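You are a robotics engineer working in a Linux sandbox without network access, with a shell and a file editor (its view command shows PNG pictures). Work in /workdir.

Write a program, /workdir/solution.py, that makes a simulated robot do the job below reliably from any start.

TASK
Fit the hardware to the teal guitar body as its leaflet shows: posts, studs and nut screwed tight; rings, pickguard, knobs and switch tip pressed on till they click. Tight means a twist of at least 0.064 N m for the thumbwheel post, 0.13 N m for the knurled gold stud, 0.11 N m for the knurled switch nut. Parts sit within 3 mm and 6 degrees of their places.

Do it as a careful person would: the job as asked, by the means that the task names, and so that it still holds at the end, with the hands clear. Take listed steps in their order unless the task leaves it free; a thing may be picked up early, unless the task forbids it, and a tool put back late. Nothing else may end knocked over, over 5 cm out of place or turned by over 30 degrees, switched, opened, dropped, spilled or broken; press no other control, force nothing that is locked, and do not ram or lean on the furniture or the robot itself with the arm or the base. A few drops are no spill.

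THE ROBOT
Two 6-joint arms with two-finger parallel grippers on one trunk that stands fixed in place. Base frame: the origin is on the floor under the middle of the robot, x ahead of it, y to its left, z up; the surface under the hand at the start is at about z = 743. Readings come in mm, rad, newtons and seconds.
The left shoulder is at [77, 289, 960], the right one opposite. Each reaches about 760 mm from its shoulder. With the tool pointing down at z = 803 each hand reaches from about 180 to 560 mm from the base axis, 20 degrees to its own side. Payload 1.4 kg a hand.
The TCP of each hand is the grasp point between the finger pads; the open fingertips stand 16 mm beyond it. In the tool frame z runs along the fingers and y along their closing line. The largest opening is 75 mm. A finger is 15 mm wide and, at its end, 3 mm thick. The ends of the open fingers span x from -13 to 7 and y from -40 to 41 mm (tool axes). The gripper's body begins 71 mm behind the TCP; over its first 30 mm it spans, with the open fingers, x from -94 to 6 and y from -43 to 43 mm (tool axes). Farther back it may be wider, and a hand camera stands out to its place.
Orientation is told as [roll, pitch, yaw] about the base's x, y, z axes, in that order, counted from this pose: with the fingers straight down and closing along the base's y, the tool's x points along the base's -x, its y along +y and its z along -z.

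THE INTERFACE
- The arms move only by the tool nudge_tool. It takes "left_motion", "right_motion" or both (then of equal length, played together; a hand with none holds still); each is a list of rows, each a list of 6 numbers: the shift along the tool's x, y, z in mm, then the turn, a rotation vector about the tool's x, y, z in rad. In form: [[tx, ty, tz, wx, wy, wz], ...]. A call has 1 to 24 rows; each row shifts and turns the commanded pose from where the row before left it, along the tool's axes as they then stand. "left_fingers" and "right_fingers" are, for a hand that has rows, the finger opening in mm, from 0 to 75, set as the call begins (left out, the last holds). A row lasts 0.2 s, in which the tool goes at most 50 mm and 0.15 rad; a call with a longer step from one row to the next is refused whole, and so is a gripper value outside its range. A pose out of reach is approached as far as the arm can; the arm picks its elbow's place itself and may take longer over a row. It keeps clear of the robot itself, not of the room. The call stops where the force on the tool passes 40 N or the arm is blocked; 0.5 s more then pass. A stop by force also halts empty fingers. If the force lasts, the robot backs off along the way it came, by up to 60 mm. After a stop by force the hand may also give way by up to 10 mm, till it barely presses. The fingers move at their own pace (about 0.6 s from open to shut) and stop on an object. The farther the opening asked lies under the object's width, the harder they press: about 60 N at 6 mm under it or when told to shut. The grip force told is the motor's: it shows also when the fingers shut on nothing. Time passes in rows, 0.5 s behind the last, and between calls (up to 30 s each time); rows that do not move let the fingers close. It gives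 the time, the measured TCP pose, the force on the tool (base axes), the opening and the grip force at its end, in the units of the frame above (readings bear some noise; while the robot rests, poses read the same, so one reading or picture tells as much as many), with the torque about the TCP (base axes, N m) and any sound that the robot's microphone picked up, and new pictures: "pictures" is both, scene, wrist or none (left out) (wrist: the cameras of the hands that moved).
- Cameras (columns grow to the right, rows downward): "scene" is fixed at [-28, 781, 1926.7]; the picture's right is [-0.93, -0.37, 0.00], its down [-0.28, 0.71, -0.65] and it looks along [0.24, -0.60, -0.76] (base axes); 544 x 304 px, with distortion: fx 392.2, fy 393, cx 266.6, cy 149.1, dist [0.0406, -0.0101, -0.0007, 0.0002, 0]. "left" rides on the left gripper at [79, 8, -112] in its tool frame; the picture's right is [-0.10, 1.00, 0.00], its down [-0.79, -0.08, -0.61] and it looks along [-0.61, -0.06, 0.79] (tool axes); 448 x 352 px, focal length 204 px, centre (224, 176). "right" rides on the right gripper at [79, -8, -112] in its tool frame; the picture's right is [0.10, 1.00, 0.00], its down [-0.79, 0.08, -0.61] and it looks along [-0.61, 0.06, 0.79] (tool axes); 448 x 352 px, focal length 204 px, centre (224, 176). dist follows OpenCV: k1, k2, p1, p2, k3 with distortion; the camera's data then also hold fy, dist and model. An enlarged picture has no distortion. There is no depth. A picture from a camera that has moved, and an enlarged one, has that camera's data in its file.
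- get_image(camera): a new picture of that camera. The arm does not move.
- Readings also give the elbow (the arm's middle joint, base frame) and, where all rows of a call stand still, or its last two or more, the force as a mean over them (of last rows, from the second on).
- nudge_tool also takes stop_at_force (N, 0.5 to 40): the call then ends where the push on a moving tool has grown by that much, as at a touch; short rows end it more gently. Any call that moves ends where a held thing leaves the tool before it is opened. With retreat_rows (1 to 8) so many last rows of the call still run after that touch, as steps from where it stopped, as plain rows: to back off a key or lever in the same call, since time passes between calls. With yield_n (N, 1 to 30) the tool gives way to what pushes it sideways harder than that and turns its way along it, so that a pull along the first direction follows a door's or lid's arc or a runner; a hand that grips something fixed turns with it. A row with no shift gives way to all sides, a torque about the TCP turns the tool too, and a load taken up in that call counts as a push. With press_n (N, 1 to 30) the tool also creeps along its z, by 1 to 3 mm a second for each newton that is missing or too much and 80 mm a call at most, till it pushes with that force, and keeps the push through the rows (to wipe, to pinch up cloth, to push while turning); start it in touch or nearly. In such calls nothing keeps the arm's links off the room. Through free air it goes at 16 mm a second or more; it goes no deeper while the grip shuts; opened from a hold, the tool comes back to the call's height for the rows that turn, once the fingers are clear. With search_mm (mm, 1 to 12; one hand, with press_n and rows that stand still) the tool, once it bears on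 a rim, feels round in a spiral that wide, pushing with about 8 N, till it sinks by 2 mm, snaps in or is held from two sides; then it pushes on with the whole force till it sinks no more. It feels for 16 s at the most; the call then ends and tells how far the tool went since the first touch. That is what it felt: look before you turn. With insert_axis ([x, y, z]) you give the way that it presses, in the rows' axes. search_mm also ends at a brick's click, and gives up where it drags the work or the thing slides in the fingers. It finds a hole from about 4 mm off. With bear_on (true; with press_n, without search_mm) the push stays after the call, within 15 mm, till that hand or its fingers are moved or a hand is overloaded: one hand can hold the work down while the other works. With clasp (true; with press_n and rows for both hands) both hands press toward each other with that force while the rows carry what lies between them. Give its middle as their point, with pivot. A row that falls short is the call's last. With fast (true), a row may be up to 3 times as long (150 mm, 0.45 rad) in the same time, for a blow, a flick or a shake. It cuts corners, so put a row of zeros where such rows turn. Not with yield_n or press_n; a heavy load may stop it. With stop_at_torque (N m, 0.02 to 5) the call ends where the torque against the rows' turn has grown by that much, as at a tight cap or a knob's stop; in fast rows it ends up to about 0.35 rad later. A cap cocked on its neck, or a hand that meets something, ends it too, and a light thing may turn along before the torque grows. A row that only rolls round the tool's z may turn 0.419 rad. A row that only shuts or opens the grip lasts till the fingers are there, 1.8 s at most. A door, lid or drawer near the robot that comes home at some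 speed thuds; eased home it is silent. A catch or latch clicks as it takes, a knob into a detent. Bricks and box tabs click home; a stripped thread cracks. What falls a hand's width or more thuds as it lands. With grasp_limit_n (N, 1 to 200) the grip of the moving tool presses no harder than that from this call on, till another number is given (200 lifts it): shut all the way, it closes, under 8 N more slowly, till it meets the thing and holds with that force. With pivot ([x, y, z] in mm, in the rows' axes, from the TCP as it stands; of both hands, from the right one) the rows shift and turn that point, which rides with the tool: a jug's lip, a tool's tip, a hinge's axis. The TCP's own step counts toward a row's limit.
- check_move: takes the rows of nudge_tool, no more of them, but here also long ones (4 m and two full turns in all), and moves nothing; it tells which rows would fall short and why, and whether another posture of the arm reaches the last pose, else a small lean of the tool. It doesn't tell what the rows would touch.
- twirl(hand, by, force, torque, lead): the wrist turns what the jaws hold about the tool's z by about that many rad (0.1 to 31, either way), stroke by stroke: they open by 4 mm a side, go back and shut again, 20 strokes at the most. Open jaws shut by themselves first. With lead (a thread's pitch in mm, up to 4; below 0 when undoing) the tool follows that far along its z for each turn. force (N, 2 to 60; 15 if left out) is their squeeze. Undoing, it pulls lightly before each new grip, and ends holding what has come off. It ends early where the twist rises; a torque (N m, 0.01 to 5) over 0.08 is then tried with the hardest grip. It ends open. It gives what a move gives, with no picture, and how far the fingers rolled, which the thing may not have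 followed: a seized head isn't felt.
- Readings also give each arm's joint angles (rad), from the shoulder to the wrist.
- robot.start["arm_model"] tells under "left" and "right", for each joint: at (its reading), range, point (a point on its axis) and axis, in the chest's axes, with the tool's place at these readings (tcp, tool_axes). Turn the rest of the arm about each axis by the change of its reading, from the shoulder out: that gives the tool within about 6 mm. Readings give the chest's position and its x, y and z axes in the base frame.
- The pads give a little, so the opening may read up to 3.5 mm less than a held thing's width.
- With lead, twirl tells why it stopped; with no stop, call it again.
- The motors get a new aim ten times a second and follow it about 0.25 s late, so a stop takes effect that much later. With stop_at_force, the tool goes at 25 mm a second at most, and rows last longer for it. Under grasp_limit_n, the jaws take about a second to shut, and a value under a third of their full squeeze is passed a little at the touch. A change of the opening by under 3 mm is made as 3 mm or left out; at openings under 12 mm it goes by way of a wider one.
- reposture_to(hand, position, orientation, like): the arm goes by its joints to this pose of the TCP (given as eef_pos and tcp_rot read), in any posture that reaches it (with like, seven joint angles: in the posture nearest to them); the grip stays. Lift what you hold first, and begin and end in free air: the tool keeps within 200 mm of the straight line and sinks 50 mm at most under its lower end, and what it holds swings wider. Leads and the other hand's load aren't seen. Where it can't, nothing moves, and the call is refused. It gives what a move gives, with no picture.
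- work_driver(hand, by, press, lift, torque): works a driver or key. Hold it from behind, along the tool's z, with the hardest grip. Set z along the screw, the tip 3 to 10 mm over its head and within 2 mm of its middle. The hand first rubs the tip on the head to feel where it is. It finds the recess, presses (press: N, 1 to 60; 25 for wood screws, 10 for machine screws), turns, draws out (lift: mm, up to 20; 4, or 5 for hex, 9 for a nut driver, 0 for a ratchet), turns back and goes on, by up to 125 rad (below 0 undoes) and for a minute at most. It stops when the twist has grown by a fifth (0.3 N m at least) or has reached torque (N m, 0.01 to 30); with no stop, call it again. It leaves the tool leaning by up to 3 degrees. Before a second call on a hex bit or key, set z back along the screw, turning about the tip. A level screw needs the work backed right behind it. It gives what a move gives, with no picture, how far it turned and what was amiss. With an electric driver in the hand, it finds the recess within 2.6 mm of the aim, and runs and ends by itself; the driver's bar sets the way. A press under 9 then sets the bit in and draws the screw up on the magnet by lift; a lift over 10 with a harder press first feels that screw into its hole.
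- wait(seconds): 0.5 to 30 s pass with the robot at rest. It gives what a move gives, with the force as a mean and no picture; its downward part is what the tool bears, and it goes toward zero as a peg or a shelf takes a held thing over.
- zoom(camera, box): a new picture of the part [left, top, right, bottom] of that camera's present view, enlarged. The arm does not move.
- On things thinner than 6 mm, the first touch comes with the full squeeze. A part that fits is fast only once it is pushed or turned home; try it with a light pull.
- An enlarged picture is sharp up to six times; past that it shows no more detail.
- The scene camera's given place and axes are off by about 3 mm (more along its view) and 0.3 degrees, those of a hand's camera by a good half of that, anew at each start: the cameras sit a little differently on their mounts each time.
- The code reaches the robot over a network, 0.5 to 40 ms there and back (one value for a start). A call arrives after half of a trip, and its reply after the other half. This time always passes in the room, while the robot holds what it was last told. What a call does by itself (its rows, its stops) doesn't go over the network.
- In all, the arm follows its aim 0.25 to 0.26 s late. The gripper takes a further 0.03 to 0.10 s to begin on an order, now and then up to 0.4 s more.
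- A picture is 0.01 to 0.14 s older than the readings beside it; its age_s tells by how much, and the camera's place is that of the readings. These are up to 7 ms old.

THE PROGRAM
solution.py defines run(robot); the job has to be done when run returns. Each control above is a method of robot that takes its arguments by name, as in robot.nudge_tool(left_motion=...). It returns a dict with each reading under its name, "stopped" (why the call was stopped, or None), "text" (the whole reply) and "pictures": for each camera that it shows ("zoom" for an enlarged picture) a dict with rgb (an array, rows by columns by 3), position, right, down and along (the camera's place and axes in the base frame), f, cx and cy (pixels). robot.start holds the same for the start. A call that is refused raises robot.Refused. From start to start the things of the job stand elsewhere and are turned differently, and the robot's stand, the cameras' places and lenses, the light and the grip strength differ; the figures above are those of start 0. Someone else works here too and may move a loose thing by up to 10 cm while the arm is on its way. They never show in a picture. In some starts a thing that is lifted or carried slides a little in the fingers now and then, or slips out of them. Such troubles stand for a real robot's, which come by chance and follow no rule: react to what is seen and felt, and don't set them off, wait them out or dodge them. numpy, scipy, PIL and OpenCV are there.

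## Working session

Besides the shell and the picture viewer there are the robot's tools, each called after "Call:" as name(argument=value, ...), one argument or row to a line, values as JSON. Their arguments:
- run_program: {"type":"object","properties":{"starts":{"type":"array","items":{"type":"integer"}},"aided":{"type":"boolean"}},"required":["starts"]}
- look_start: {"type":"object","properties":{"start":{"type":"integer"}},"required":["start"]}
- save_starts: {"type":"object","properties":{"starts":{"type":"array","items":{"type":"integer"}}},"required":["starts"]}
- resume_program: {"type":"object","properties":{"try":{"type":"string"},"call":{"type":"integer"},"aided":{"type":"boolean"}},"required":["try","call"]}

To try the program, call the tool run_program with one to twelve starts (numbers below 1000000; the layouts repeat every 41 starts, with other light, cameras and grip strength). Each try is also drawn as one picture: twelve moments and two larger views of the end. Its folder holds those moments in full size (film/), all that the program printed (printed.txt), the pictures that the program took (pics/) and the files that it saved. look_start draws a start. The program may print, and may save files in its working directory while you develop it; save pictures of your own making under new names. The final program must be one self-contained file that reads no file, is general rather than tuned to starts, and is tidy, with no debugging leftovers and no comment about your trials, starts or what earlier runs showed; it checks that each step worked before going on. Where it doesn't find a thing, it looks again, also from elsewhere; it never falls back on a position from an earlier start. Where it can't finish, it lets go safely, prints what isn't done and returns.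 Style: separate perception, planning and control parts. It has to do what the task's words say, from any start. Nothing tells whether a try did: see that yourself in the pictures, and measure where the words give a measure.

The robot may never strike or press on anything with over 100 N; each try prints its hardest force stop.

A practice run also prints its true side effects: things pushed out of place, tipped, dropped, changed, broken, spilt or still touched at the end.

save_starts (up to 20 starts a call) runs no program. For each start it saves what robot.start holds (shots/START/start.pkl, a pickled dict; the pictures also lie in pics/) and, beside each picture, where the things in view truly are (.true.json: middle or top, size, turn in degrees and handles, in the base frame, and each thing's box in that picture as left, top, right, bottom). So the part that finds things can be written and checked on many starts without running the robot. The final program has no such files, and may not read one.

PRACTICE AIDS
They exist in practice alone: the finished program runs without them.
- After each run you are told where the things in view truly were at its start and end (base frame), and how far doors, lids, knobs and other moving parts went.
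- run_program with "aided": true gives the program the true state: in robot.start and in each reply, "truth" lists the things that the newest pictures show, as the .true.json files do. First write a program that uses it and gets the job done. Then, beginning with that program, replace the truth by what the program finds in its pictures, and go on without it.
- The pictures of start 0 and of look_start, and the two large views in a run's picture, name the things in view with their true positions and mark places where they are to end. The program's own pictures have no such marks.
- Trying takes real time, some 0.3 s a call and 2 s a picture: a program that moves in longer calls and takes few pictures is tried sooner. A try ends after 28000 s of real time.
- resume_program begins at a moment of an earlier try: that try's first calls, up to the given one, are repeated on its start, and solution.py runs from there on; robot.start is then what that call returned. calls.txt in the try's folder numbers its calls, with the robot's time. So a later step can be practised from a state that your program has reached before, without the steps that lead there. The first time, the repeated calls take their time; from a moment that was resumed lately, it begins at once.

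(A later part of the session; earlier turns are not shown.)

View /workdir/v/a.png

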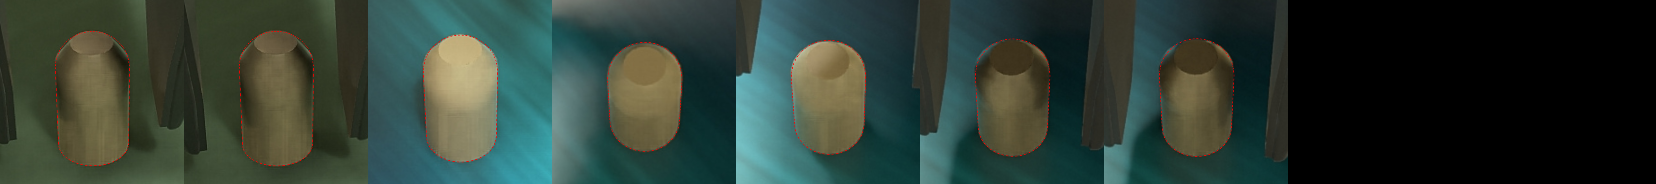

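```bash
cd /workdir; ls; ls src dev; wc -l src/*; cat src/00_head.py src/10_geometry.py src/15_kinematics.py
```

```text
dev
mont.py
pics
runs
shots
solution.py
src
start0
v
dev:
C7.pkl
D10.pkl
D9.pkl
Fa.pkl
Fb.pkl
G7.pkl
G8.pkl
__pycache__
a0.py
ba.py
base.py
calib.py
d1.py
d10.py
d11.py
d12.py
d13.py
d14.py
d15.py
d16.py
d17.py
d18.py
d19.py
d2.py
d20.py
d21.py
d22.py
d23.py
d24.py
d25.py
d26.py
d27.py
d28.py
d29.py
d3.py
d30.py
d31.py
d4.py
d40.py
d41.py
d42.py
d43.py
d44.py
d45.py
d46.py
d47.py
d48.py
d49.py
d5.py
d6.py
d7.py
d8.py
d9.py
dims.py
e1.py
e2.py
e3.py
e4.py
ed.py
head.txt
lib.py
m.sh
n.sh
plot.py
show.py
spy.py
stats.py
steps.py

src:
00_head.py
10_geometry.py
15_kinematics.py
20_models.py
30_fitting.py
35_colours.py
37_parts.py
40_bench.py
45_closeup.py
50_planning.py
60_arm.py
70_survey.py
80_skills.py
   18 src/00_head.py
  246 src/10_geometry.py
   61 src/15_kinematics.py
  213 src/20_models.py
  231 src/30_fitting.py
   71 src/35_colours.py
  133 src/37_parts.py
  186 src/40_bench.py
   55 src/45_closeup.py
  236 src/50_planning.py
  203 src/60_arm.py
   92 src/70_survey.py
  194 src/80_skills.py
 1939 total
"""Fit the hardware to the teal guitar body, in the order of its leaflet."""

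from functools import cache, cached_property

import cv2
import numpy as np
from scipy.interpolate import CubicSpline
from scipy.optimize import least_squares, linear_sum_assignment
from scipy.spatial import ConvexHull
from scipy.spatial.transform import Rotation


class Trouble(Exception):
    """A step did not go as planned."""


class Lost(Trouble):
    """A part is not where it was thought to be."""
# =====================================================================================================
# GEOMETRY: poses are 4 x 4 matrices in mm; shapes are edge samples, convex solids and coloured patches
# =====================================================================================================

X, Y, Z = np.eye(3)


def unit(v):
    v = np.asarray(v, float)
    return v / (np.linalg.norm(v, axis=-1, keepdims=True) + 1e-12)


def length(v):
    return float(np.linalg.norm(v))


def wrap(angle, period=2 * np.pi):
    return (angle + period / 2) % period - period / 2


def shift(*v):
    pose = np.eye(4)
    pose[:3, 3] = np.hstack(v)
    return pose


def turn(vector):
    pose = np.eye(4)
    pose[:3, :3] = cv2.Rodrigues(np.asarray(vector, float))[0]
    return pose


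def turn_about(point, vector):
    return shift(point) @ turn(vector) @ shift(-np.asarray(point))


def rotvec(pose):
    return Rotation.from_matrix(pose[:3, :3]).as_rotvec()


def swing(a, b):
    """The least rotation vector that takes direction a to direction b."""
    axis = np.cross(unit(a), unit(b))
    return unit(axis) * np.arctan2(length(axis), unit(a) @ unit(b))


def inverse(pose):
    out = np.eye(4)
    out[:3, :3] = pose[:3, :3].T
    out[:3, 3] = -pose[:3, :3].T @ pose[:3, 3]
    return out


def apply(pose, points):
    return np.asarray(points, float) @ pose[:3, :3].T + pose[:3, 3]


def origin(pose):
    return pose[:3, 3].copy()


def heading(pose):
    return float(np.arctan2(pose[1, 0], pose[0, 0]))


def lean(pose):
    return float(np.arccos(np.clip(pose[2, 2], -1, 1)))


def upright(pose):
    return turn_about(origin(pose), swing(pose[:3, 2], Z)) @ pose


def blend(a, b, share):
    pose = turn(share * rotvec(b @ inverse(a))) @ a
    pose[:3, 3] = (1 - share) * a[:3, 3] + share * b[:3, 3]
    return pose


def eased(count):
    """Shares of a way, in a little more than so many steps, that begin and end gently."""
    shares = np.linspace(0, 1, int(count) + 2)[1:]
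    return 0.4 * shares + 0.3 * (1 - np.cos(np.pi * shares))


def circle(radius, x=0.0, y=0.0, sides=36, phase=0.0):
    angle = phase + np.arange(sides) * 2 * np.pi / sides
    return np.c_[x + radius * np.cos(angle), y + radius * np.sin(angle)]


def oblong(width, depth, radius=0.01, x=0.0, y=0.0):
    """A rectangle with rounded corners, anticlockwise."""
    arc = np.linspace(0, np.pi / 2, int(2.5 + radius)) if radius > 0.1 else np.array([np.pi / 4])
    corners = []
    for k, (sx, sy) in enumerate([(1, 1), (-1, 1), (-1, -1), (1, -1)]):
        angle = arc + k * np.pi / 2
        corners.append(np.c_[x + sx * (width / 2 - radius) + radius * np.cos(angle),
                             y + sy * (depth / 2 - radius) + radius * np.sin(angle)])
    return np.vstack(corners)


def inside(polygon, point):
    """Signed distance of a point from a polygon's rim, positive within."""
    return cv2.pointPolygonTest(np.asarray(polygon, np.float32)[:, :2].copy(), (float(point[0]), float(point[1])), True)


class Solid:
    """The convex hull of some points."""

    def __init__(self, corners, planes=None):
        self.corners = np.asarray(corners, float)
        self.planes = np.unique(ConvexHull(self.corners).equations.round(5), axis=0) if planes is None else planes
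        self.middle = (self.corners.min(0) + self.corners.max(0)) / 2
        self.radius = np.linalg.norm(self.corners - self.middle, axis=1).max()

    def moved(self, pose):
        return Solid(apply(pose, self.corners), self.planes @ inverse(pose))

    def gap(self, points):
        """A lower bound of each point's distance from the solid, negative within."""
        return (points @ self.planes[:, :3].T + self.planes[:, 3]).max(1)

    def hides(self, points, eye, grow=-0.12):
        rays = unit(points - eye)
        near = np.flatnonzero(np.linalg.norm(np.cross(rays, self.middle - eye), axis=1) < self.radius + abs(grow))
        start = points[near] @ self.planes[:, :3].T + self.planes[:, 3] - grow
        rate = -rays[near] @ self.planes[:, :3].T + 1e-9
        meet = -start / rate
        enter = np.where(rate < 0, meet, 0).max(1, initial=0)
        leave = np.where(rate > 0, meet, np.inf).min(1, initial=np.inf)
        hidden = np.zeros(len(points), bool)
        hidden[near] = enter < np.minimum(leave, np.linalg.norm(points[near] - eye, axis=1))
        return hidden


class Shape:
    """What a thing looks like and the room it takes, in its own frame."""

    def __init__(self, pitch=1.0):
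        self.pitch = pitch
        self.edges = np.zeros((0, 14))   # point, tangent, normals of the two faces, crease or not, length
        self.patches = np.zeros((0, 7))  # point, normal, colour
        self.solids = []

    def lines(self, starts, ends, first, second, crease):
        size = np.linalg.norm(ends - starts, axis=1)
        count = np.where(size > 0.02, np.ceil(size / self.pitch + 0.013), 0).astype(int)
        index = np.repeat(np.arange(len(size)), count)
        share = np.concatenate([(np.arange(n) + 0.5) / max(n, 1) for n in count])[:, None]
        first, second = np.broadcast_to(first, starts.shape), np.broadcast_to(second, starts.shape)
        rows = np.c_[starts[index] + share * (ends - starts)[index], unit(ends - starts)[index], first[index],
                     second[index], np.broadcast_to(crease, size.shape)[index], size[index] / count[index]]
        self.edges = np.vstack([self.edges, rows])
        return self

    def mark(self, outline, z, facing=1, closed=True):
        """A line on a level face: the rim of a hole or of a patch of colour."""
        ring = np.c_[outline, np.full(len(outline), z)]
        last = None if closed else -1
        return self.lines(ring[:last], np.roll(ring, -1, 0)[:last], facing * Z, facing * Z, 1)

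    def paint(self, points, z, colour, normal=Z):
        points = np.atleast_2d(points)
        ones = np.ones((len(points), 1))
        self.patches = np.vstack([self.patches, np.c_[points, z * ones, normal * ones, colour * ones]])
        return self

    def block(self, outline, low, high):
        """A solid that shows no edges of its own."""
        self.solids.append(Solid([[*p, z] for p in outline for z in (low, high)]))
        return self

    def loft(self, outline, profile, colour=None, solid=True):
        """An outline swept through (inset, height) pairs, from below; a clockwise outline makes a hole."""
        side = unit((np.roll(outline, -1, 0) - outline) @ [[0, -1], [1, 0]])
        before = np.roll(side, 1, 0)
        mitre = (side + before) / (1 + (side * before).sum(1))[:, None]
        rings = [np.c_[outline - inset * mitre, np.full(len(outline), z)] for inset, z in profile]
        faces = [unit(np.c_[side * (z1 - z0), np.full(len(side), i1 - i0)])
                 for (i0, z0), (i1, z1) in zip(profile, profile[1:])]
        for ring, under, over in zip(rings, [-Z] + faces, faces + [Z]):
            self.lines(ring, np.roll(ring, -1, 0), under, over, (under * over).sum(1) < 0.84)
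        for low, high, face in zip(rings, rings[1:], faces):
            self.lines(low, high, face, np.roll(face, 1, 0), (face * np.roll(face, 1, 0)).sum(1) < 0.6)
            if colour is not None and high[0, 2] - low[0, 2] > 4:
                middle = (low + high + np.roll(low + high, -1, 0)) / 4
                self.paint(middle[::2, :2], middle[0, 2], colour, face[::2])
        if solid:
            self.solids.append(Solid(np.vstack(rings)))
        return self

    def lathe(self, profile, colour=None, x=0.0, y=0.0):
        """A convex body of revolution through (radius, height) pairs."""
        widest = max(r for r, _ in profile)
        return self.loft(circle(widest, x, y, 48 if widest > 4.4 else 24), [(widest - r, z) for r, z in profile], colour)

    def add(self, other, pose):
        spin = pose[:3, :3].T
        e, p = other.edges, other.patches
        self.edges = np.vstack([self.edges, np.c_[apply(pose, e[:, :3]), e[:, 3:6] @ spin, e[:, 6:9] @ spin,
                                                  e[:, 9:12] @ spin, e[:, 12:]]])
        self.patches = np.vstack([self.patches, np.c_[apply(pose, p[:, :3]), p[:, 3:6] @ spin, p[:, 6]]])
        self.solids += other.placed(pose)
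        return self

    def placed(self, pose):
        return [s.moved(pose) for s in self.solids]

    @cached_property
    def corners(self):
        points = np.vstack([s.corners for s in self.solids])
        return points[ConvexHull(points).vertices]

    @cached_property
    def middle(self):
        return (self.corners.min(0) + self.corners.max(0)) / 2

    @cached_property
    def radius(self):
        return float(np.linalg.norm(self.corners - self.middle, axis=1).max())

    def unhidden(self, rows, pose, eye, screens):
        own_eye = apply(inverse(pose), eye)
        for solid in self.solids:
            rows = rows[~solid.hides(rows[:, :3], own_eye)]
        for solid in screens:
            rows = rows[~solid.hides(apply(pose, rows[:, :3]), eye, 0.6)]
        return rows

    def outline_from(self, pose, eye, screens=(), wanted=None):
        """Points, tangents and lengths of the edges that an eye sees."""
        e = self.edges
        look = unit(apply(inverse(pose), eye) - e[:, :3])
        first, second = (look * e[:, 6:9]).sum(1), (look * e[:, 9:12]).sum(1)
        e = e[(first * second < 0) | ((e[:, 12] > 0) & (np.minimum(first, second) > 0))]
        if wanted is not None:
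            e = e[wanted(apply(pose, e[:, :3]))]
        e = self.unhidden(e, pose, eye, screens)
        return apply(pose, e[:, :3]), e[:, 3:6] @ pose[:3, :3].T, e[:, 13]

    def patches_from(self, pose, eye, screens=()):
        """Points and colours of the patches that an eye sees."""
        p = self.patches
        p = p[(unit(apply(inverse(pose), eye) - p[:, :3]) * p[:, 3:6]).sum(1) > 0.3]
        p = self.unhidden(p, pose, eye, screens)
        return apply(pose, p[:, :3]), p[:, 6].astype(int)
# =====================================================================================================
# KINEMATICS: six angles (azimuth, shoulder, elbow, wrist pitch, wrist yaw, roll), alike for both arms
# =====================================================================================================

LINKS = np.array([(0, 0, 0), (20, 0, 0), (0, 0, 264), (-60, 0, 245), (0, 0, 73.9), (0, 0, 0), (44, 0, 166.5)])
AXES = np.array([Z, Y, Y, Y, -X, -Z])
RANGES = np.array([(-2.5, 2.5), (-1.535, 2.059), (0.25, 3.054), (-1.535, 1.535), (-1.535, 1.535), (-2.059, 2.059)])
USUAL_ANGLES = np.array([0, 0.7, 1.5, 0.9, 0, 0])
DOWN = np.diag([-1.0, 1.0, -1.0, 1.0])


def joint_frames(base, angles):
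    """The frames of the six joints and of the tool, for one set of angles or an array of them."""
    angles = np.asarray(angles, float)
    frame, frames = shift(base), []
    for k, axis in enumerate(AXES):
        cross = np.zeros((4, 4))
        cross[:3, :3] = np.cross(np.eye(3), axis)
        angle = angles[..., k, None, None]
        frame = frame @ shift(LINKS[k]) @ (np.eye(4) + np.sin(angle) * cross + (1 - np.cos(angle)) * (cross @ cross))
        frames.append(frame)
    return frames + [frame @ shift(LINKS[-1])]


def forward(base, angles):
    return joint_frames(base, angles)[-1]


def jacobian_at(base, angles, point):
    """How a point that rides on the tool shifts, and how the tool turns, with each joint."""
    frames = joint_frames(base, angles)[:-1]
    axes = np.array([frame[:3, :3] @ axis for frame, axis in zip(frames, AXES)])
    return np.vstack([np.cross(axes, point - np.array([origin(frame) for frame in frames])).T, axes.T])


def backward(base, tools):
    """The angles for one tool pose or an array of them, elbow up; not numbers where it is too far."""
    wrist = tools[..., :3, 3] - tools[..., :3, :3] @ LINKS[-1] - base
    azimuth = np.arctan2(wrist[..., 1], wrist[..., 0])
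    out = np.stack([np.cos(azimuth), np.sin(azimuth), 0 * azimuth], -1)
    side = np.einsum("...i,...ij->...j", np.cross(Z, out), tools[..., :3, :3])
    pitch = np.arctan2((out * tools[..., :3, 2]).sum(-1), tools[..., 2, 2]) % (2 * np.pi)
    far = (out * wrist).sum(-1) - LINKS[1, 0] - LINKS[4, 2] * np.sin(pitch)
    high = wrist[..., 2] - LINKS[4, 2] * np.cos(pitch)
    upper, fore = length(LINKS[2]), length(LINKS[3])
    with np.errstate(invalid="ignore"):
        bend = np.arccos((far ** 2 + high ** 2 - upper ** 2 - fore ** 2) / (2 * upper * fore))
    shoulder = np.arctan2(far, high) - np.arctan2(fore * np.sin(bend), upper + fore * np.cos(bend))
    elbow = bend - np.arctan2(LINKS[3, 0], LINKS[3, 2])
    return np.stack([azimuth, shoulder, elbow, pitch - shoulder - elbow, np.arcsin(np.clip(side[..., 2], -1, 1)),
                     np.arctan2(-side[..., 0], side[..., 1])], -1)


def leeway(angles):
    """How far the angles are from the nearest joint limit; negative beyond it."""
    return np.nan_to_num(np.minimum(angles - RANGES[:, 0], RANGES[:, 1] - angles).min(-1), nan=-1.0)


def hand_pose(point, yaw=0.0, tilt=0.0):
    """Fingers down with the camera behind them; tilt swings the fingers away from the camera's side."""
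    return shift(point) @ turn(Z * yaw) @ turn(-Y * tilt) @ DOWN
```

```bash
cd /workdir; cat src/20_models.py
```

```text
# =====================================================================================================
# THE THINGS: each part has its origin in the middle of its foot and its z up, as it is fitted
# =====================================================================================================

GREEN, CREAM, GOLD, AMBER, BLACK, STEEL, TEAL = range(7)

# The body's frame: on its top, in the middle pickup cavity; x toward the neck.
POST_HOLES = [(-102, 37), (-102, -37)]
STUD_HOLES = [(-150, 41), (-150, -41)]
CAVITIES = [(-56, 0), (0, 0), (56, 0)]
GUARD_PINS = [(-6, -71), (66, -71)]
TONE_POTS = [(-126, -80), (-174, -98)]
VOLUME_POTS = [(-74, -98), (-120, -126)]
SWITCH = (116, 84)
BODY_RIM = [(161.0, 29.6), (151.5, 32.7), (144.0, 36.4), (142.5, 45.9), (151.7, 57.1), (165.5, 64.6), (171.3, 75.4),
            (169.7, 93.6), (156.1, 108.9), (129.6, 119.2), (100.2, 121.4), (79.0, 116.5), (55.6, 105.9), (31.5, 97.8),
            (10.6, 97.7), (-17.5, 107.4), (-50.9, 130.8), (-82.6, 145.5), (-117.8, 150.0), (-156.1, 142.3),
            (-191.1, 119.8), (-214.4, 86.9), (-228.1, 42.7), (-231.0, 0.0), (-228.3, -43.3), (-216.9, -83.8),
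            (-194.6, -119.4), (-164.7, -141.5), (-125.0, -151.9), (-89.3, -149.1), (-57.9, -136.5), (-27.9, -114.0),
            (-4.4, -101.8), (17.6, -99.1), (40.0, -103.1), (59.2, -111.4), (77.9, -118.4), (100.1, -120.7),
            (119.3, -114.9), (128.9, -98.8), (125.5, -82.5), (112.9, -66.7), (108.2, -55.2), (116.7, -40.6),
            (135.1, -33.6), (152.1, -32.9), (160.1, -30.2)]


def body_rim():
    along = np.r_[0, np.cumsum(np.linalg.norm(np.diff(BODY_RIM, axis=0), axis=1))]
    return CubicSpline(along, BODY_RIM)(np.linspace(0, along[-1], 500))


def body_shape():
    s = Shape(1.5).mark(body_rim(), 0, closed=False)
    s.mark(np.array([(160, 27.4), (88.1, 27.4), (88.1, -27.4), (160, -27.4)]), 0, closed=False)
    for place in CAVITIES:
        s.mark(oblong(37.9, 69.9, 2.1, *place), 0)
    for place in POST_HOLES:
        s.mark(circle(6.1, *place), 0.4).mark(circle(3.15, *place), 0.4)
    for place in STUD_HOLES:
        s.lathe([(5.95, 0), (5.95, 3.05)], None, *place).mark(circle(3.9, *place), 3.05)
    for place in GUARD_PINS:
        s.lathe([(5.05, 0), (5.05, 6.0)], None, *place)
        s.lathe([(1.95, 6.0), (1.95, 11.0), (1.0, 12.0)], None, *place)
    for place in TONE_POTS + VOLUME_POTS:
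        s.loft(circle(6.6, *place, 6, np.pi / 6), [(0, 0), (0, 3.0)])
        s.lathe([(2.9, 3.0), (2.9, 12.9), (2.0, 14.0)], None, *place)
    s.lathe([(5.96, 0), (5.96, 8.2), (5.0, 10.1)], None, *SWITCH)
    return s.lathe([(2.0, 10.1), (2.0, 27.1), (1.0, 28.1)], None, *SWITCH)


def post_shape():
    s = Shape().lathe([(1.95, 0), (2.95, 1.05), (2.95, 9.0)]).lathe([(8.58, 9.0), (8.58, 17.0)])
    return s.lathe([(2.0, 17.0), (2.0, 28.8), (1.0, 30.0)]).paint(circle(5, sides=12), 17, STEEL)


def stud_shape():
    s = Shape().lathe([(2.5, 0), (3.45, 0.95), (3.45, 16.0)], GOLD)
    s.lathe([(9.62, 16.0), (9.62, 24.0), (6.2, 25.2), (1, 26.0)], GOLD)
    return s.paint(circle(4, sides=12), 26, GOLD)


def knob_shape(colour):
    s = Shape().lathe([(12.5, 0), (12.5, 13.9), (10.95, 15.45)], colour).mark(circle(7.1), 15.7)
    return s.paint(circle(9, sides=12), 15.45, colour).paint(circle(4, sides=8), 15.7, STEEL)


def washer_shape(radius, bore, height, colour):
    s = Shape().lathe([(radius, 0), (radius, height)]).mark(circle(bore), height).mark(circle(bore), 0, -1)
    return s.paint(circle((radius + bore) / 2, sides=16), height, colour)


def nut_shape():
    return washer_shape(9.15, 5.9, 6.55, STEEL)


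def plate_shape():
    return washer_shape(17, 6.36, 3.0, CREAM)


def tip_shape():
    s = Shape().lathe([(5.05, 0), (5.05, 14.2), (4.5, 16.3), (2.9, 18.0)], CREAM)
    return s.paint(circle(1, sides=4), 18.0, CREAM)


def tailpiece_shape():
    s = Shape().loft(oblong(17.0, 60.0, 2), [(0, 0), (0, 11.0), (0.3, 12.2), (1.1, 13.1), (2.4, 13.5)], GOLD)
    for y in (-41, 41):
        s.lathe([(11, 0), (11, 7.0)], None, 0, y).mark(circle(6.3, 0, y), 7.0).paint(circle(9, 0, y, 6), 7.0, GOLD)
    return s.paint([(0, y) for y in range(-24, 25, 6)], 13.5, GOLD)


def bridge_shape():
    s = Shape().loft(oblong(14.0, 88.1, 6.85), [(0, 0), (0, 9.0)])
    for y in (-37, 37):
        s.mark(circle(2.35, 0, y, 24), 9.0).paint(circle(5, 0, y, 6), 9.0, STEEL)
    return s.block(oblong(3, 58), 9.0, 12).paint([(0, y) for y in (-26, -16, -5, 5, 16, 26)], 12, GOLD)


def humbucker_shape(colour):
    s = Shape(1.5).loft(oblong(36.9, 68.9, 3.0), [(0, 0), (0, 2.0)])
    if colour == STEEL:
        s.loft(oblong(37.0, 69.0, 2.6), [(0, 3.2), (0, 20.6), (0.3, 21.6), (1.0, 22.3), (2.1, 22.6)])
    else:
        s.loft(oblong(35.0, 67.0, 6.0), [(0, 2.0), (0, 20.0)], BLACK)
        for x in (-9.45, 9.45):
            s.loft(oblong(18.2, 68.8, 8.2, x), [(0, 20.0), (0, 22.6)])
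    for x in (-9.5, 9.5):
        for k in range(-5, 6, 2):
            s.mark(circle(2.5, x, k * 5.08, 12), 23)
        s.paint([(x, k * 5.08) for k in range(-4, 5, 2)] * 2, 22.6, colour)
    return s


def ring_shape():
    s = Shape(1.5).loft(oblong(46.05, 90, 3.1), [(0, 0), (0, 8.0)], solid=False)
    s.loft(oblong(38.0, 70.0, 2.0)[::-1], [(0, 0), (0, 8.0)], solid=False)
    for sign in (-1, 1):
        s.block(oblong(4, 86, x=21 * sign), 0, 8.0).block(oblong(42, 10, y=40 * sign), 0, 8.0)
        s.paint([(21 * sign, y) for y in range(-30, 31, 12)] + [(x, 40 * sign) for x in (-10, 0, 10)], 8.0, CREAM)
    return s


def pickguard_shape():
    rim = np.array([(-60.13, -15.98), (-56.97, -18.74), (-34.39, -22.01), (43.6, -13.88), (46.99, -11.13),
                    (59.45, 8.25), (56.02, 17.69), (53.2, 19.66), (-55.43, 19.66), (-58.46, 16.15)])
    s = Shape(1.5).mark(rim, 3).block(rim, 0, 3)
    for x in (-36, 36):
        s.mark(circle(2.35, x, 0, 24), 3)
    return s.paint([(x, y) for x in range(-48, 50, 19) for y in (-8, 12)], 3, CREAM)


def finger_solids(sign):
    levels = [(16.3, -4.8, 5, 1.8), (10, -11.5, 5, 3.1), (-12, -37, 5.8, 6.9), (-38, -72, 6.5, 18), (-56, -78, 7, 22)]
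    rings = [[(x, y * sign, z) for x in (back, front) for y in (0, thick)] for z, back, front, thick in levels]
    return [Solid(sum(rings[:3], [])), Solid(sum(rings[2:], []))]


FINGERS = {sign: finger_solids(sign) for sign in (-1, 1)}
PALM = Solid([(x, y, z) for x in (-94, 8) for y in (-46, 46) for z in (-101, -54)])


def hand_solids(tool, opening):
    return [s.moved(tool @ shift(0, sign * opening / 2, 0)) for sign in FINGERS for s in FINGERS[sign]] + [PALM.moved(tool)]


def fingers_shape(opening):
    """The outline of both fingers as the hand's own camera sees it."""
    outline = np.array([(6.5, 18.2, -38), (5.8, 7.85, -11.64), (5.2, 4.8, 7), (5.2, 3.9, 12.5), (5.2, 0.66, 16.3),
                        (-4.35, 0.22, 16.3), (-16.76, 0.22, 2.65), (-23, 0.66, 0), (-37, 1.98, -12)])
    s = Shape(0.7)
    for sign in (-1, 1):
        points = (outline + Y * opening / 2) * [1, sign, 1]
        s.lines(points[:-1], points[1:], -Z, -Z, 1)
    return s


def camera_mount(sign):
    mount = shift(79.1, 7.8 * sign, -112.2)
    right, along = unit([-0.0975 * sign, 0.9952, 0]), unit([-0.609, -0.05966 * sign, 0.791])
    mount[:3, :3] = np.column_stack([right, np.cross(along, right), along])
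    return mount


BODY = body_shape()
BODY_SLAB = Solid([(x, y, z) for x in (-220, 160) for y in (-100, 100) for z in (-40, -0.8)])
BODY_HEIGHT = 45.0     # of its top over the table
BODY_LEVEL = 785.0     # of its top, roughly


class Kind:
    """A kind of part, how it can lie and be held, and how it is made fast.

    folds: its rotational symmetry, 0 if round. grips: (x, y, yaw of the hand, width between the fingers).
    floor: the lowest the fingers may reach on it. entries: the heights over its seat at which it has to find its way
    into or over something. rest: the height at which it stays till it is pressed or screwed.
    lying: the turns about its y with which it can rest on a table. torque (N m) is for screwed parts.
    """

    def __init__(self, name, shape, folds, grips, floor, entries, rest=0.0, lying=(), clicks=False, torque=0.0, two_faced=False):
        self.name, self.shape, self.folds, self.grips, self.floor = name, shape, folds, grips, floor
        self.entries, self.rest, self.clicks, self.torque = entries, rest, clicks, torque
        self.lying, self.two_faced = np.radians(lying), two_faced
        self.colours = sorted(set(shape.patches[:, 6].astype(int)))


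def across(width, *places):
    return [(0, y, np.pi / 2, width) for y in places]


def around(width):
    return [(0, 0, 0, width)]


POST = Kind("thumbwheel post", post_shape(), 0, around(17.2), 10.0, [9.0], 3.0, [90], torque=0.064)
STUD = Kind("gold stud", stud_shape(), 0, around(19.2), 19.0, [12.2], 5.7, [70, 180], torque=0.13)
NUT = Kind("switch nut", nut_shape(), 0, around(18.3), 1.0, [25.2, 6.5], 3.0, [90], torque=0.11, two_faced=True)
TAILPIECE = Kind("tailpiece", tailpiece_shape(), 2, across(17, 0, -14, 14), 3.0, [3.1], 0, [90, 180])
BRIDGE = Kind("bridge", bridge_shape(), 2, across(14, 0, -16, 16), 1.8, [13.0], 0, [90, 180])
HUMBUCKERS = [Kind(f"{name} humbucker", humbucker_shape(colour), 2, across(37, 0, -14, 14) + around(69), 14.5, [13.0], 0, [90, 180])
              for name, colour in (("black", BLACK), ("silver", STEEL), ("cream", CREAM))]
RING = Kind("pickup ring", ring_shape(), 2, across(46, 0, -12, 12, -30, 30) + [(0, 40 * s, 0, 10) for s in (-1, 1)]
            + [(21 * s, y, np.pi / 2, 4) for s in (-1, 1) for y in (-18, 0)], 1.8, [9.6], clicks=True)
PICKGUARD = Kind("pickguard", pickguard_shape(), 1, [(x, 0.6 + 0.052 * x, 0.052 + yaw, 38.1 - 0.104 * x)
                                                     for x in (0, -20) for yaw in (0, np.pi)], 0.0, [6.0], clicks=True)
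TONE_KNOB, VOLUME_KNOB = (Kind(f"{name} knob", knob_shape(colour), 0, around(25), 3.0, [11.0], 0, [90, 180], clicks=True)
                          for name, colour in (("black", BLACK), ("amber", AMBER)))
PLATE = Kind("switch plate", plate_shape(), 0, around(34), 0.0, [28.2, 9.5], two_faced=True)
TIP = Kind("switch tip", tip_shape(), 0, around(10.1), 4.0, [12.0], 0, [90], clicks=True)

# The leaflet's steps: what goes where, as the seated part's pose in the body's frame.
STEPS = [(kind, shift(*place, height)) for kind, places, height in [
    (POST, POST_HOLES, -8.6), (TAILPIECE, [np.mean(STUD_HOLES, 0)], 0), (STUD, STUD_HOLES, -9.0),
    (BRIDGE, [np.mean(POST_HOLES, 0)], 8.4), *[(kind, [place], -13) for kind, place in zip(HUMBUCKERS, CAVITIES)],
    (RING, CAVITIES, 0), (PICKGUARD, [np.mean(GUARD_PINS, 0)], 6), (TONE_KNOB, TONE_POTS, 3),
    (VOLUME_KNOB, VOLUME_POTS, 3), (PLATE, [SWITCH], 0), (NUT, [SWITCH], 3), (TIP, [SWITCH], 16)] for place in places]
```

```bash
cd /workdir; cat src/30_fitting.py src/35_colours.py
```

```text
# =====================================================================================================
# PERCEPTION 1: fitting known shapes to the edges in pictures
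# =====================================================================================================

CONTRAST = np.array([[0.25, 0.3, 0.15], [1.1, -1.1, 0.0], [0.4, 0.4, -0.8]], np.float32)


def tones_of(rgb):
    """Logarithmic brightness and hue, in which an edge is as strong in shade as in light."""
    return np.log(rgb + 40) @ CONTRAST.T


def sample(image, pixels):
    """Bilinear look-up at picture coordinates, in which a pixel's middle lies at a half."""
    grid = (np.asarray(pixels, np.float32) - 0.5).reshape(len(pixels), -1, 2)
    values = cv2.remap(image, grid, None, cv2.INTER_LINEAR, borderMode=cv2.BORDER_REPLICATE)
    return values.reshape(pixels.shape[:-1] + image.shape[2:])


class Picture:
    """A picture with its camera; the camera's x is the picture's right, its y down and its z the view."""

    def __init__(self, rgb, f, centre, camera, hand=()):
        self.rgb, self.f, self.centre, self.camera, self.hand = rgb, f, np.asarray(centre, float), camera, list(hand)
        self.size = np.array(rgb.shape[1::-1])
        self.eye = origin(camera)

    @cached_property
    def smooth(self):
        return cv2.GaussianBlur(self.rgb.astype(np.float32), (0, 0), 0.7)

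    @cached_property
    def tones(self):
        return tones_of(self.smooth)

    @cached_property
    def pyramid(self):
        return [cv2.resize(self.rgb, None, fx=0.5 ** k, fy=0.5 ** k, interpolation=cv2.INTER_AREA) for k in range(4)]

    @cached_property
    def clear(self):
        return self.clear_of(self.hand)

    def clear_of(self, solids):
        """Where the solids are not, at a quarter of the size."""
        mask = np.ones(self.size[::-1] // 4, np.float32)
        for solid in solids:
            if self.depth(solid.middle) > 0:
                cv2.fillConvexPoly(mask, cv2.convexHull(np.int32(np.clip(self.project(solid.corners) / 4, -3e3, 3e3))), 0)
        return cv2.erode(mask, None, iterations=1 + int(self.f / 200))

    def depth(self, points):
        return (points - self.eye) @ self.camera[:3, 2]

    def project(self, points):
        local = (points - self.eye) @ self.camera[:3, :3]
        return self.centre + self.f * local[..., :2] / np.maximum(local[..., 2:], 1e-3)

    def rays(self, pixels):
        flat = (np.asarray(pixels, float) - self.centre) / self.f
        return flat @ self.camera[:3, :2].T + self.camera[:3, 2]

    def on_level(self, pixels, z):
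        rays = self.rays(pixels)
        return self.eye + rays * (z - self.eye[2]) / np.minimum(rays[..., 2:], -1e-3)

    def shows(self, points, margin=3):
        pixels = self.project(points)
        return ((pixels > margin) & (pixels < self.size - margin)).all(-1)

    def restaged(self, camera, middle, half, per_px):
        """What a camera in the same place, turned another way, shows of so many mm round a point."""
        size = 2 * np.int32(np.ones(2) * half / per_px)
        local = apply(inverse(camera), middle)
        view = Picture(np.zeros((*size[::-1], 0)), local[2] / per_px, size / 2 - local[:2] / per_px, camera, self.hand)
        points = self.eye + view.rays(np.dstack(np.meshgrid(*[np.arange(n) + 0.5 for n in size])))
        pixels = np.clip(self.project(points), -1e4, 1e4)
        level = int(np.clip(np.log2(self.f / max(self.depth(middle), 50) * per_px) + 0.3, 0, 3))
        view.rgb = sample(self.pyramid[level], pixels / 2 ** level)
        view.filled = self.shows(points, 0) & (sample(self.clear, pixels / 4) > 0.5)
        return view

    def from_above(self, middle, half, per_px):
        return self.restaged(shift(self.eye) @ np.diag([1.0, -1, -1, 1]), middle, half, per_px)

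    def toward(self, middle, half, per_px):
        camera = turn_about(self.eye, swing(self.camera[:3, 2], middle - self.eye)) @ self.camera
        return self.restaged(camera, middle, half, per_px)

    def across(self, points, tangents):
        """Where edge points lie in the picture, and the directions across the edges there."""
        pixels = self.project(points)
        return pixels, unit(self.project(points + 0.1 * tangents) - pixels) @ [[0, -1], [1, 0]]


def pieced_together(whole, tiles):
    """One picture from enlarged parts of a view, each brought to the exposure of the whole."""
    zoom = tiles[0].f / whole.f
    low = max((tile.size[1] - tile.centre[1]) / zoom for tile in tiles) + whole.centre[1]
    size = int(whole.size[0] * zoom) // 8 * 8, int(low * zoom) // 8 * 8
    canvas = cv2.resize(whole.rgb, None, fx=zoom, fy=zoom)[:size[1], :size[0]].copy()
    for tile in tiles:
        scale = zoom * whole.f / tile.f
        place = np.c_[scale * np.eye(2), zoom * whole.centre - scale * tile.centre + (scale - 1) / 2]
        under = cv2.warpAffine(canvas, place, tuple(tile.size.tolist()), flags=cv2.WARP_INVERSE_MAP)
        gain = np.median((under[::6, ::6] + 1.0) / (tile.rgb[::6, ::6] + 1.0), axis=(0, 1))
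        cv2.warpAffine(np.uint8(np.clip(tile.rgb * gain, 0, 255)), place, size, canvas, borderMode=cv2.BORDER_TRANSPARENT)
    return Picture(canvas, zoom * whole.f, zoom * whole.centre, whole.camera, whole.hand)


class Sighting:
    """A fitted pose, the share of its outline that the pictures confirm, and how much of it was in view (mm)."""

    def __init__(self, pose, support=0.0, seen=0.0, spread=None):
        self.pose, self.support, self.seen = pose, support, seen
        self.spread = np.full(6, np.inf) if spread is None else spread


def edge_candidates(picture, pixels, normals, reach):
    """Offsets and strengths of the strongest steps in tone along each normal."""
    steps = np.arange(-reach - 2, reach + 3, dtype=float)
    line = pixels[:, None] + steps[None, :, None] * normals[:, None]
    along = (normals @ [[0, 1], [-1, 0]])[:, None]
    left, middle, right = (sample(picture.smooth, line + k * along) for k in (-1.5, 0, 1.5))
    profile = (left + middle + right) / 3
    tones = tones_of(profile)
    slope = np.linalg.norm((profile[:, 2:] - profile[:, :-2]) @ CONTRAST.T * [2.5, 1, 1], axis=2)
    contrast = np.linalg.norm(tones[:, 3:-1] - tones[:, 1:-3], axis=2)
    askew = np.linalg.norm(tones_of(right) - tones_of(left), axis=2)[:, 2:-2] / 1.5
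    before, here, after = slope[:, :-2], slope[:, 1:-1], slope[:, 2:]
    strength = np.where((here >= before) & (here > after), np.maximum(contrast - askew, 0), 0)
    offset = steps[2:-2] + np.clip(0.5 * (before - after) / np.minimum(before - 2 * here + after, -1e-6), -0.5, 0.5)
    best = np.argsort(-strength, axis=1)[:, :4]
    return np.take_along_axis(offset, best, 1), np.take_along_axis(strength, best, 1)


class Matches:
    """The visible edge points of a shape, each with the picture edges found near it."""

    def __init__(self, shape, pose, pictures, screens, reach):
        parts = []
        for picture in pictures:
            points, tangents, sizes = shape.outline_from(pose, picture.eye, [*screens, *picture.hand], picture.shows)
            if len(points):
                pixels, normals = picture.across(points, tangents)
                scale = picture.f / picture.depth(points)
                axes = picture.camera[:3, :3]
                slopes = (normals @ axes[:, :2].T - np.outer(((pixels - picture.centre) * normals).sum(1) / picture.f,
                                                             axes[:, 2])) * scale[:, None]
                span = np.linalg.norm(picture.project(points + sizes[:, None] * tangents) - pixels, axis=1)
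                parts.append((points, slopes, np.minimum(span, 6), sizes, *edge_candidates(picture, pixels, normals, reach)))
        self.count = sum(len(p[0]) for p in parts)
        if self.count:
            self.points, self.slopes, self.span, self.sizes, self.offsets, strengths = map(np.concatenate, zip(*parts))
            self.trust = strengths ** 3 / (strengths ** 3 + 0.035 ** 3)
            self.appeal = self.trust * np.minimum(strengths, 0.3) ** 0.5

    def choose(self, moved, width):
        """For edge points moved so far across (px): the offsets of their likeliest edges, and how well those fit."""
        near = 1 / (1 + ((self.offsets - moved[:, None]) / width) ** 2) ** 2
        pick = np.arange(self.count), np.argmax(self.appeal * np.sqrt(near), axis=1)
        return self.offsets[pick], (self.trust * near)[pick]


def fit(shape, pose, pictures, screens=(), loose=(5.0, 0.1), reaches=(8, 4, 3), anchor=None, pivot=None):
    """Refine a pose on the pictures' edges.

    loose tells how far the pose may be off the anchor (itself, unless given): mm and rad, as one figure
    each or per base axis, or else a 6 x 6 information matrix. Turns are about the pivot.
    """
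    anchor = pose if anchor is None else anchor
    pivot = shape.middle if pivot is None else pivot
    prior = loose if len(loose) == 6 else np.diag(np.r_[np.ones(3) * loose[0], np.ones(3) * loose[1]] ** -2)
    for reach in reaches:
        matches = Matches(shape, pose, pictures, screens, reach)
        if matches.count < 8:
            return Sighting(pose)
        centre = apply(pose, pivot)
        jacobian = np.c_[matches.slopes, np.cross(matches.points - centre, matches.slopes)]
        astray = np.r_[centre - apply(anchor, pivot), rotvec(pose @ inverse(anchor))]
        step = np.zeros(6)
        for width in np.geomspace(reach, max(1.2, reach / 4), 5):
            offsets, weights = matches.choose(jacobian @ step, width)
            weighted = jacobian.T * weights * matches.span / 3
            information = weighted @ jacobian + prior
            step = np.linalg.solve(information, weighted @ offsets - prior @ astray)
        pose = shift(step[:3]) @ turn_about(centre, step[3:]) @ pose
    support = np.average(matches.choose(jacobian @ step, 2.2)[1], weights=matches.span)
    return Sighting(pose, float(support), float(matches.sizes.sum()), np.sqrt(np.diag(np.linalg.inv(information))))


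class EdgeField:
    """How much edge of each direction a picture has near each place, at a reduced scale."""

    def __init__(self, picture, scale):
        self.picture, self.scale = picture, min(scale, 1.0)
        tones = cv2.resize(picture.tones, None, fx=self.scale, fy=self.scale, interpolation=cv2.INTER_AREA)
        gx, gy = (cv2.Scharr(tones, cv2.CV_32F, *d, scale=1 / 16) for d in ((1, 0), (0, 1)))
        xx, xy, yy = (gx * gx).sum(2), (gx * gy).sum(2), (gy * gy).sum(2)
        power = xx + yy
        self.cos = (xx - yy) / (power + 0.07 ** 2)
        self.sin = 2 * xy / (power + 0.07 ** 2)

    def slide(self, shape, pose, screens, reach, colours=None):
        """Slide a shape across the view, by up to reach (mm), to where it matches best: (score, pose)."""
        picture, screens = self.picture, [*screens, *self.picture.hand]
        points, tangents, sizes = shape.outline_from(pose, picture.eye, screens, lambda p: picture.shows(p, -60))
        if len(points) < 8:
            return -1.0, pose
        pick = np.searchsorted(np.cumsum(sizes), np.linspace(0, sizes.sum(), 152)[1:-1])
        pixels, normals = picture.across(points[pick], tangents[pick])
        per_mm = self.scale * picture.f / np.median(picture.depth(points))
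        span = int(reach * per_mm) + 1
        score = (self.gather(self.cos, pixels, normals[:, 0] ** 2 - normals[:, 1] ** 2, span)
                 + self.gather(self.sin, pixels, 2 * normals[:, 0] * normals[:, 1], span)) / len(pick)
        if colours is not None:
            spots, kinds = shape.patches_from(pose, picture.eye, screens)
            for kind in set(kinds):
                chosen = spots[kinds == kind]
                score += 0.4 * self.gather(colours[..., kind], picture.project(chosen), np.ones(len(chosen)), span) / len(spots)
        offsets = (np.arange(-span, span + 1) / span) ** 2
        score -= 0.03 * (offsets[:, None] + offsets[None])
        row, column = np.unravel_index(np.argmax(score), score.shape)
        return float(score[row, column]), shift(picture.camera[:3, :2] @ [column - span, row - span] / per_mm) @ pose

    def gather(self, image, pixels, weights, span):
        pad = 2 * span + 1
        padded = np.pad(image, pad)
        corner = np.clip(np.floor(pixels * self.scale).astype(int) + pad - span, 0, np.array(padded.shape[::-1]) - pad)
        windows = np.lib.stride_tricks.sliding_window_view(padded, (pad, pad))
        return np.tensordot(weights.astype(np.float32), windows[corner[:, 1], corner[:, 0]], 1)
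# =====================================================================================================
# PERCEPTION 2: colours, and finding the body
# =====================================================================================================

def chroma(rgb):
    """Logarithms of red over green and of blue over green."""
    logs = np.log(np.asarray(rgb, np.float32) + 8)
    return logs[..., ::2] - logs[..., 1:2]


def match_body(pose, picture, reach):
    """Fit the body in one picture from a guess that may be off by reach (mm) and some degrees."""
    field = EdgeField(picture, 60 / picture.f)
    guesses = [field.slide(BODY, shift(Z * rise) @ pose @ turn(Z * yaw), (), reach)
               for yaw in (-0.05, 0, 0.05) for rise in (-12, 0, 12)]
    reaches = [max(3, round(r * picture.f / 400)) for r in (36, 24, 16, 8, 4, 3)]
    best = sorted(guesses, key=lambda guess: -guess[0])[:2]
    return max((fit(BODY, guess, [picture], (), (30, 0.1), reaches) for _, guess in best), key=lambda s: s.support)


def find_body(picture):
    """Look for the body anywhere before the robot, turned any way."""
    view = picture.from_above(np.array([400, 0, BODY_LEVEL]), (600, 760), 5)
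    hue = chroma(view.rgb)
    teal = np.where((hue[..., 0] < -0.4) & (hue[..., 1] > -0.08), 1, -0.5).astype(np.float32) * view.filled
    guesses = []
    for yaw in np.arange(0, 2 * np.pi, 0.07):
        rim = apply(turn(Z * yaw), np.c_[BODY_RIM, np.zeros(len(BODY_RIM))])[:, :2] * [1, -1]
        stencil = cv2.fillPoly(np.zeros((100, 100), np.float32), [np.int32(rim / 5 + 50)], 1)
        _, score, _, corner = cv2.minMaxLoc(cv2.matchTemplate(teal, stencil, cv2.TM_CCORR))
        guesses.append((score, yaw, view.on_level(np.add(corner, 50), BODY_LEVEL)))
    _, yaw, place = max(guesses, key=lambda guess: guess[0])
    return match_body(shift(place) @ turn(Z * yaw), picture, 30)


def fit_arms(views):
    """Find the errors in the joints' readings, and the body's pose, from views of the body.

    views holds, for each arm, pairs of read angles and the camera's pose in the body's frame.
    """
    arms = [arm for arm in views if views[arm]]
    angles, camera = views[arms[0]][0]
    rough = upright(forward(arms[0].base, angles) @ arms[0].mount @ inverse(camera))
    rough[2, 3] = BODY_LEVEL
    expected = np.r_[100, 100, 1.5, 1, ([0.035] * 6 + [0.008] * 6 + [0.004]) * len(arms)]

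    def unpack(x):
        x = x * expected
        return shift(x[:3]) @ rough @ turn(Z * x[3]), dict(zip(arms, x[4:].reshape(-1, 13)))

    def misfit(x):
        body, errors = unpack(x)
        rows = [x]
        for arm, error in errors.items():
            read, cameras = (np.array(column) for column in zip(*views[arm]))
            cameras[:, :3, 3] *= 1 + error[12]
            felt = forward(arm.base, read + error[:6] + error[6:12] * (read - USUAL_ANGLES))
            seen = body @ cameras @ inverse(arm.mount)
            turned = Rotation.from_matrix(seen[:, :3, :3] @ felt[:, :3, :3].transpose(0, 2, 1)).as_rotvec()
            rows += [(seen - felt)[:, :3, 3].ravel(), 200 * turned.ravel()]
        return np.concatenate(rows)

    return unpack(least_squares(misfit, np.zeros(len(expected)), loss="soft_l1", f_scale=3, x_scale="jac").x)


def fit_mount(picture, mount, opening):
    """The camera's true place on its hand, from where it sees the fingers."""
    own = Picture(picture.rgb, picture.f, picture.centre, mount)
    sighting = fit(fingers_shape(opening), np.eye(4), [own], (), (2, 1e-4), (16, 10, 6, 4, 3), pivot=Z * 10)
    say('mount', sighting.support, origin(sighting.pose))  #D
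    return inverse(sighting.pose) @ mount if sighting.support > 0.5 else mount
```

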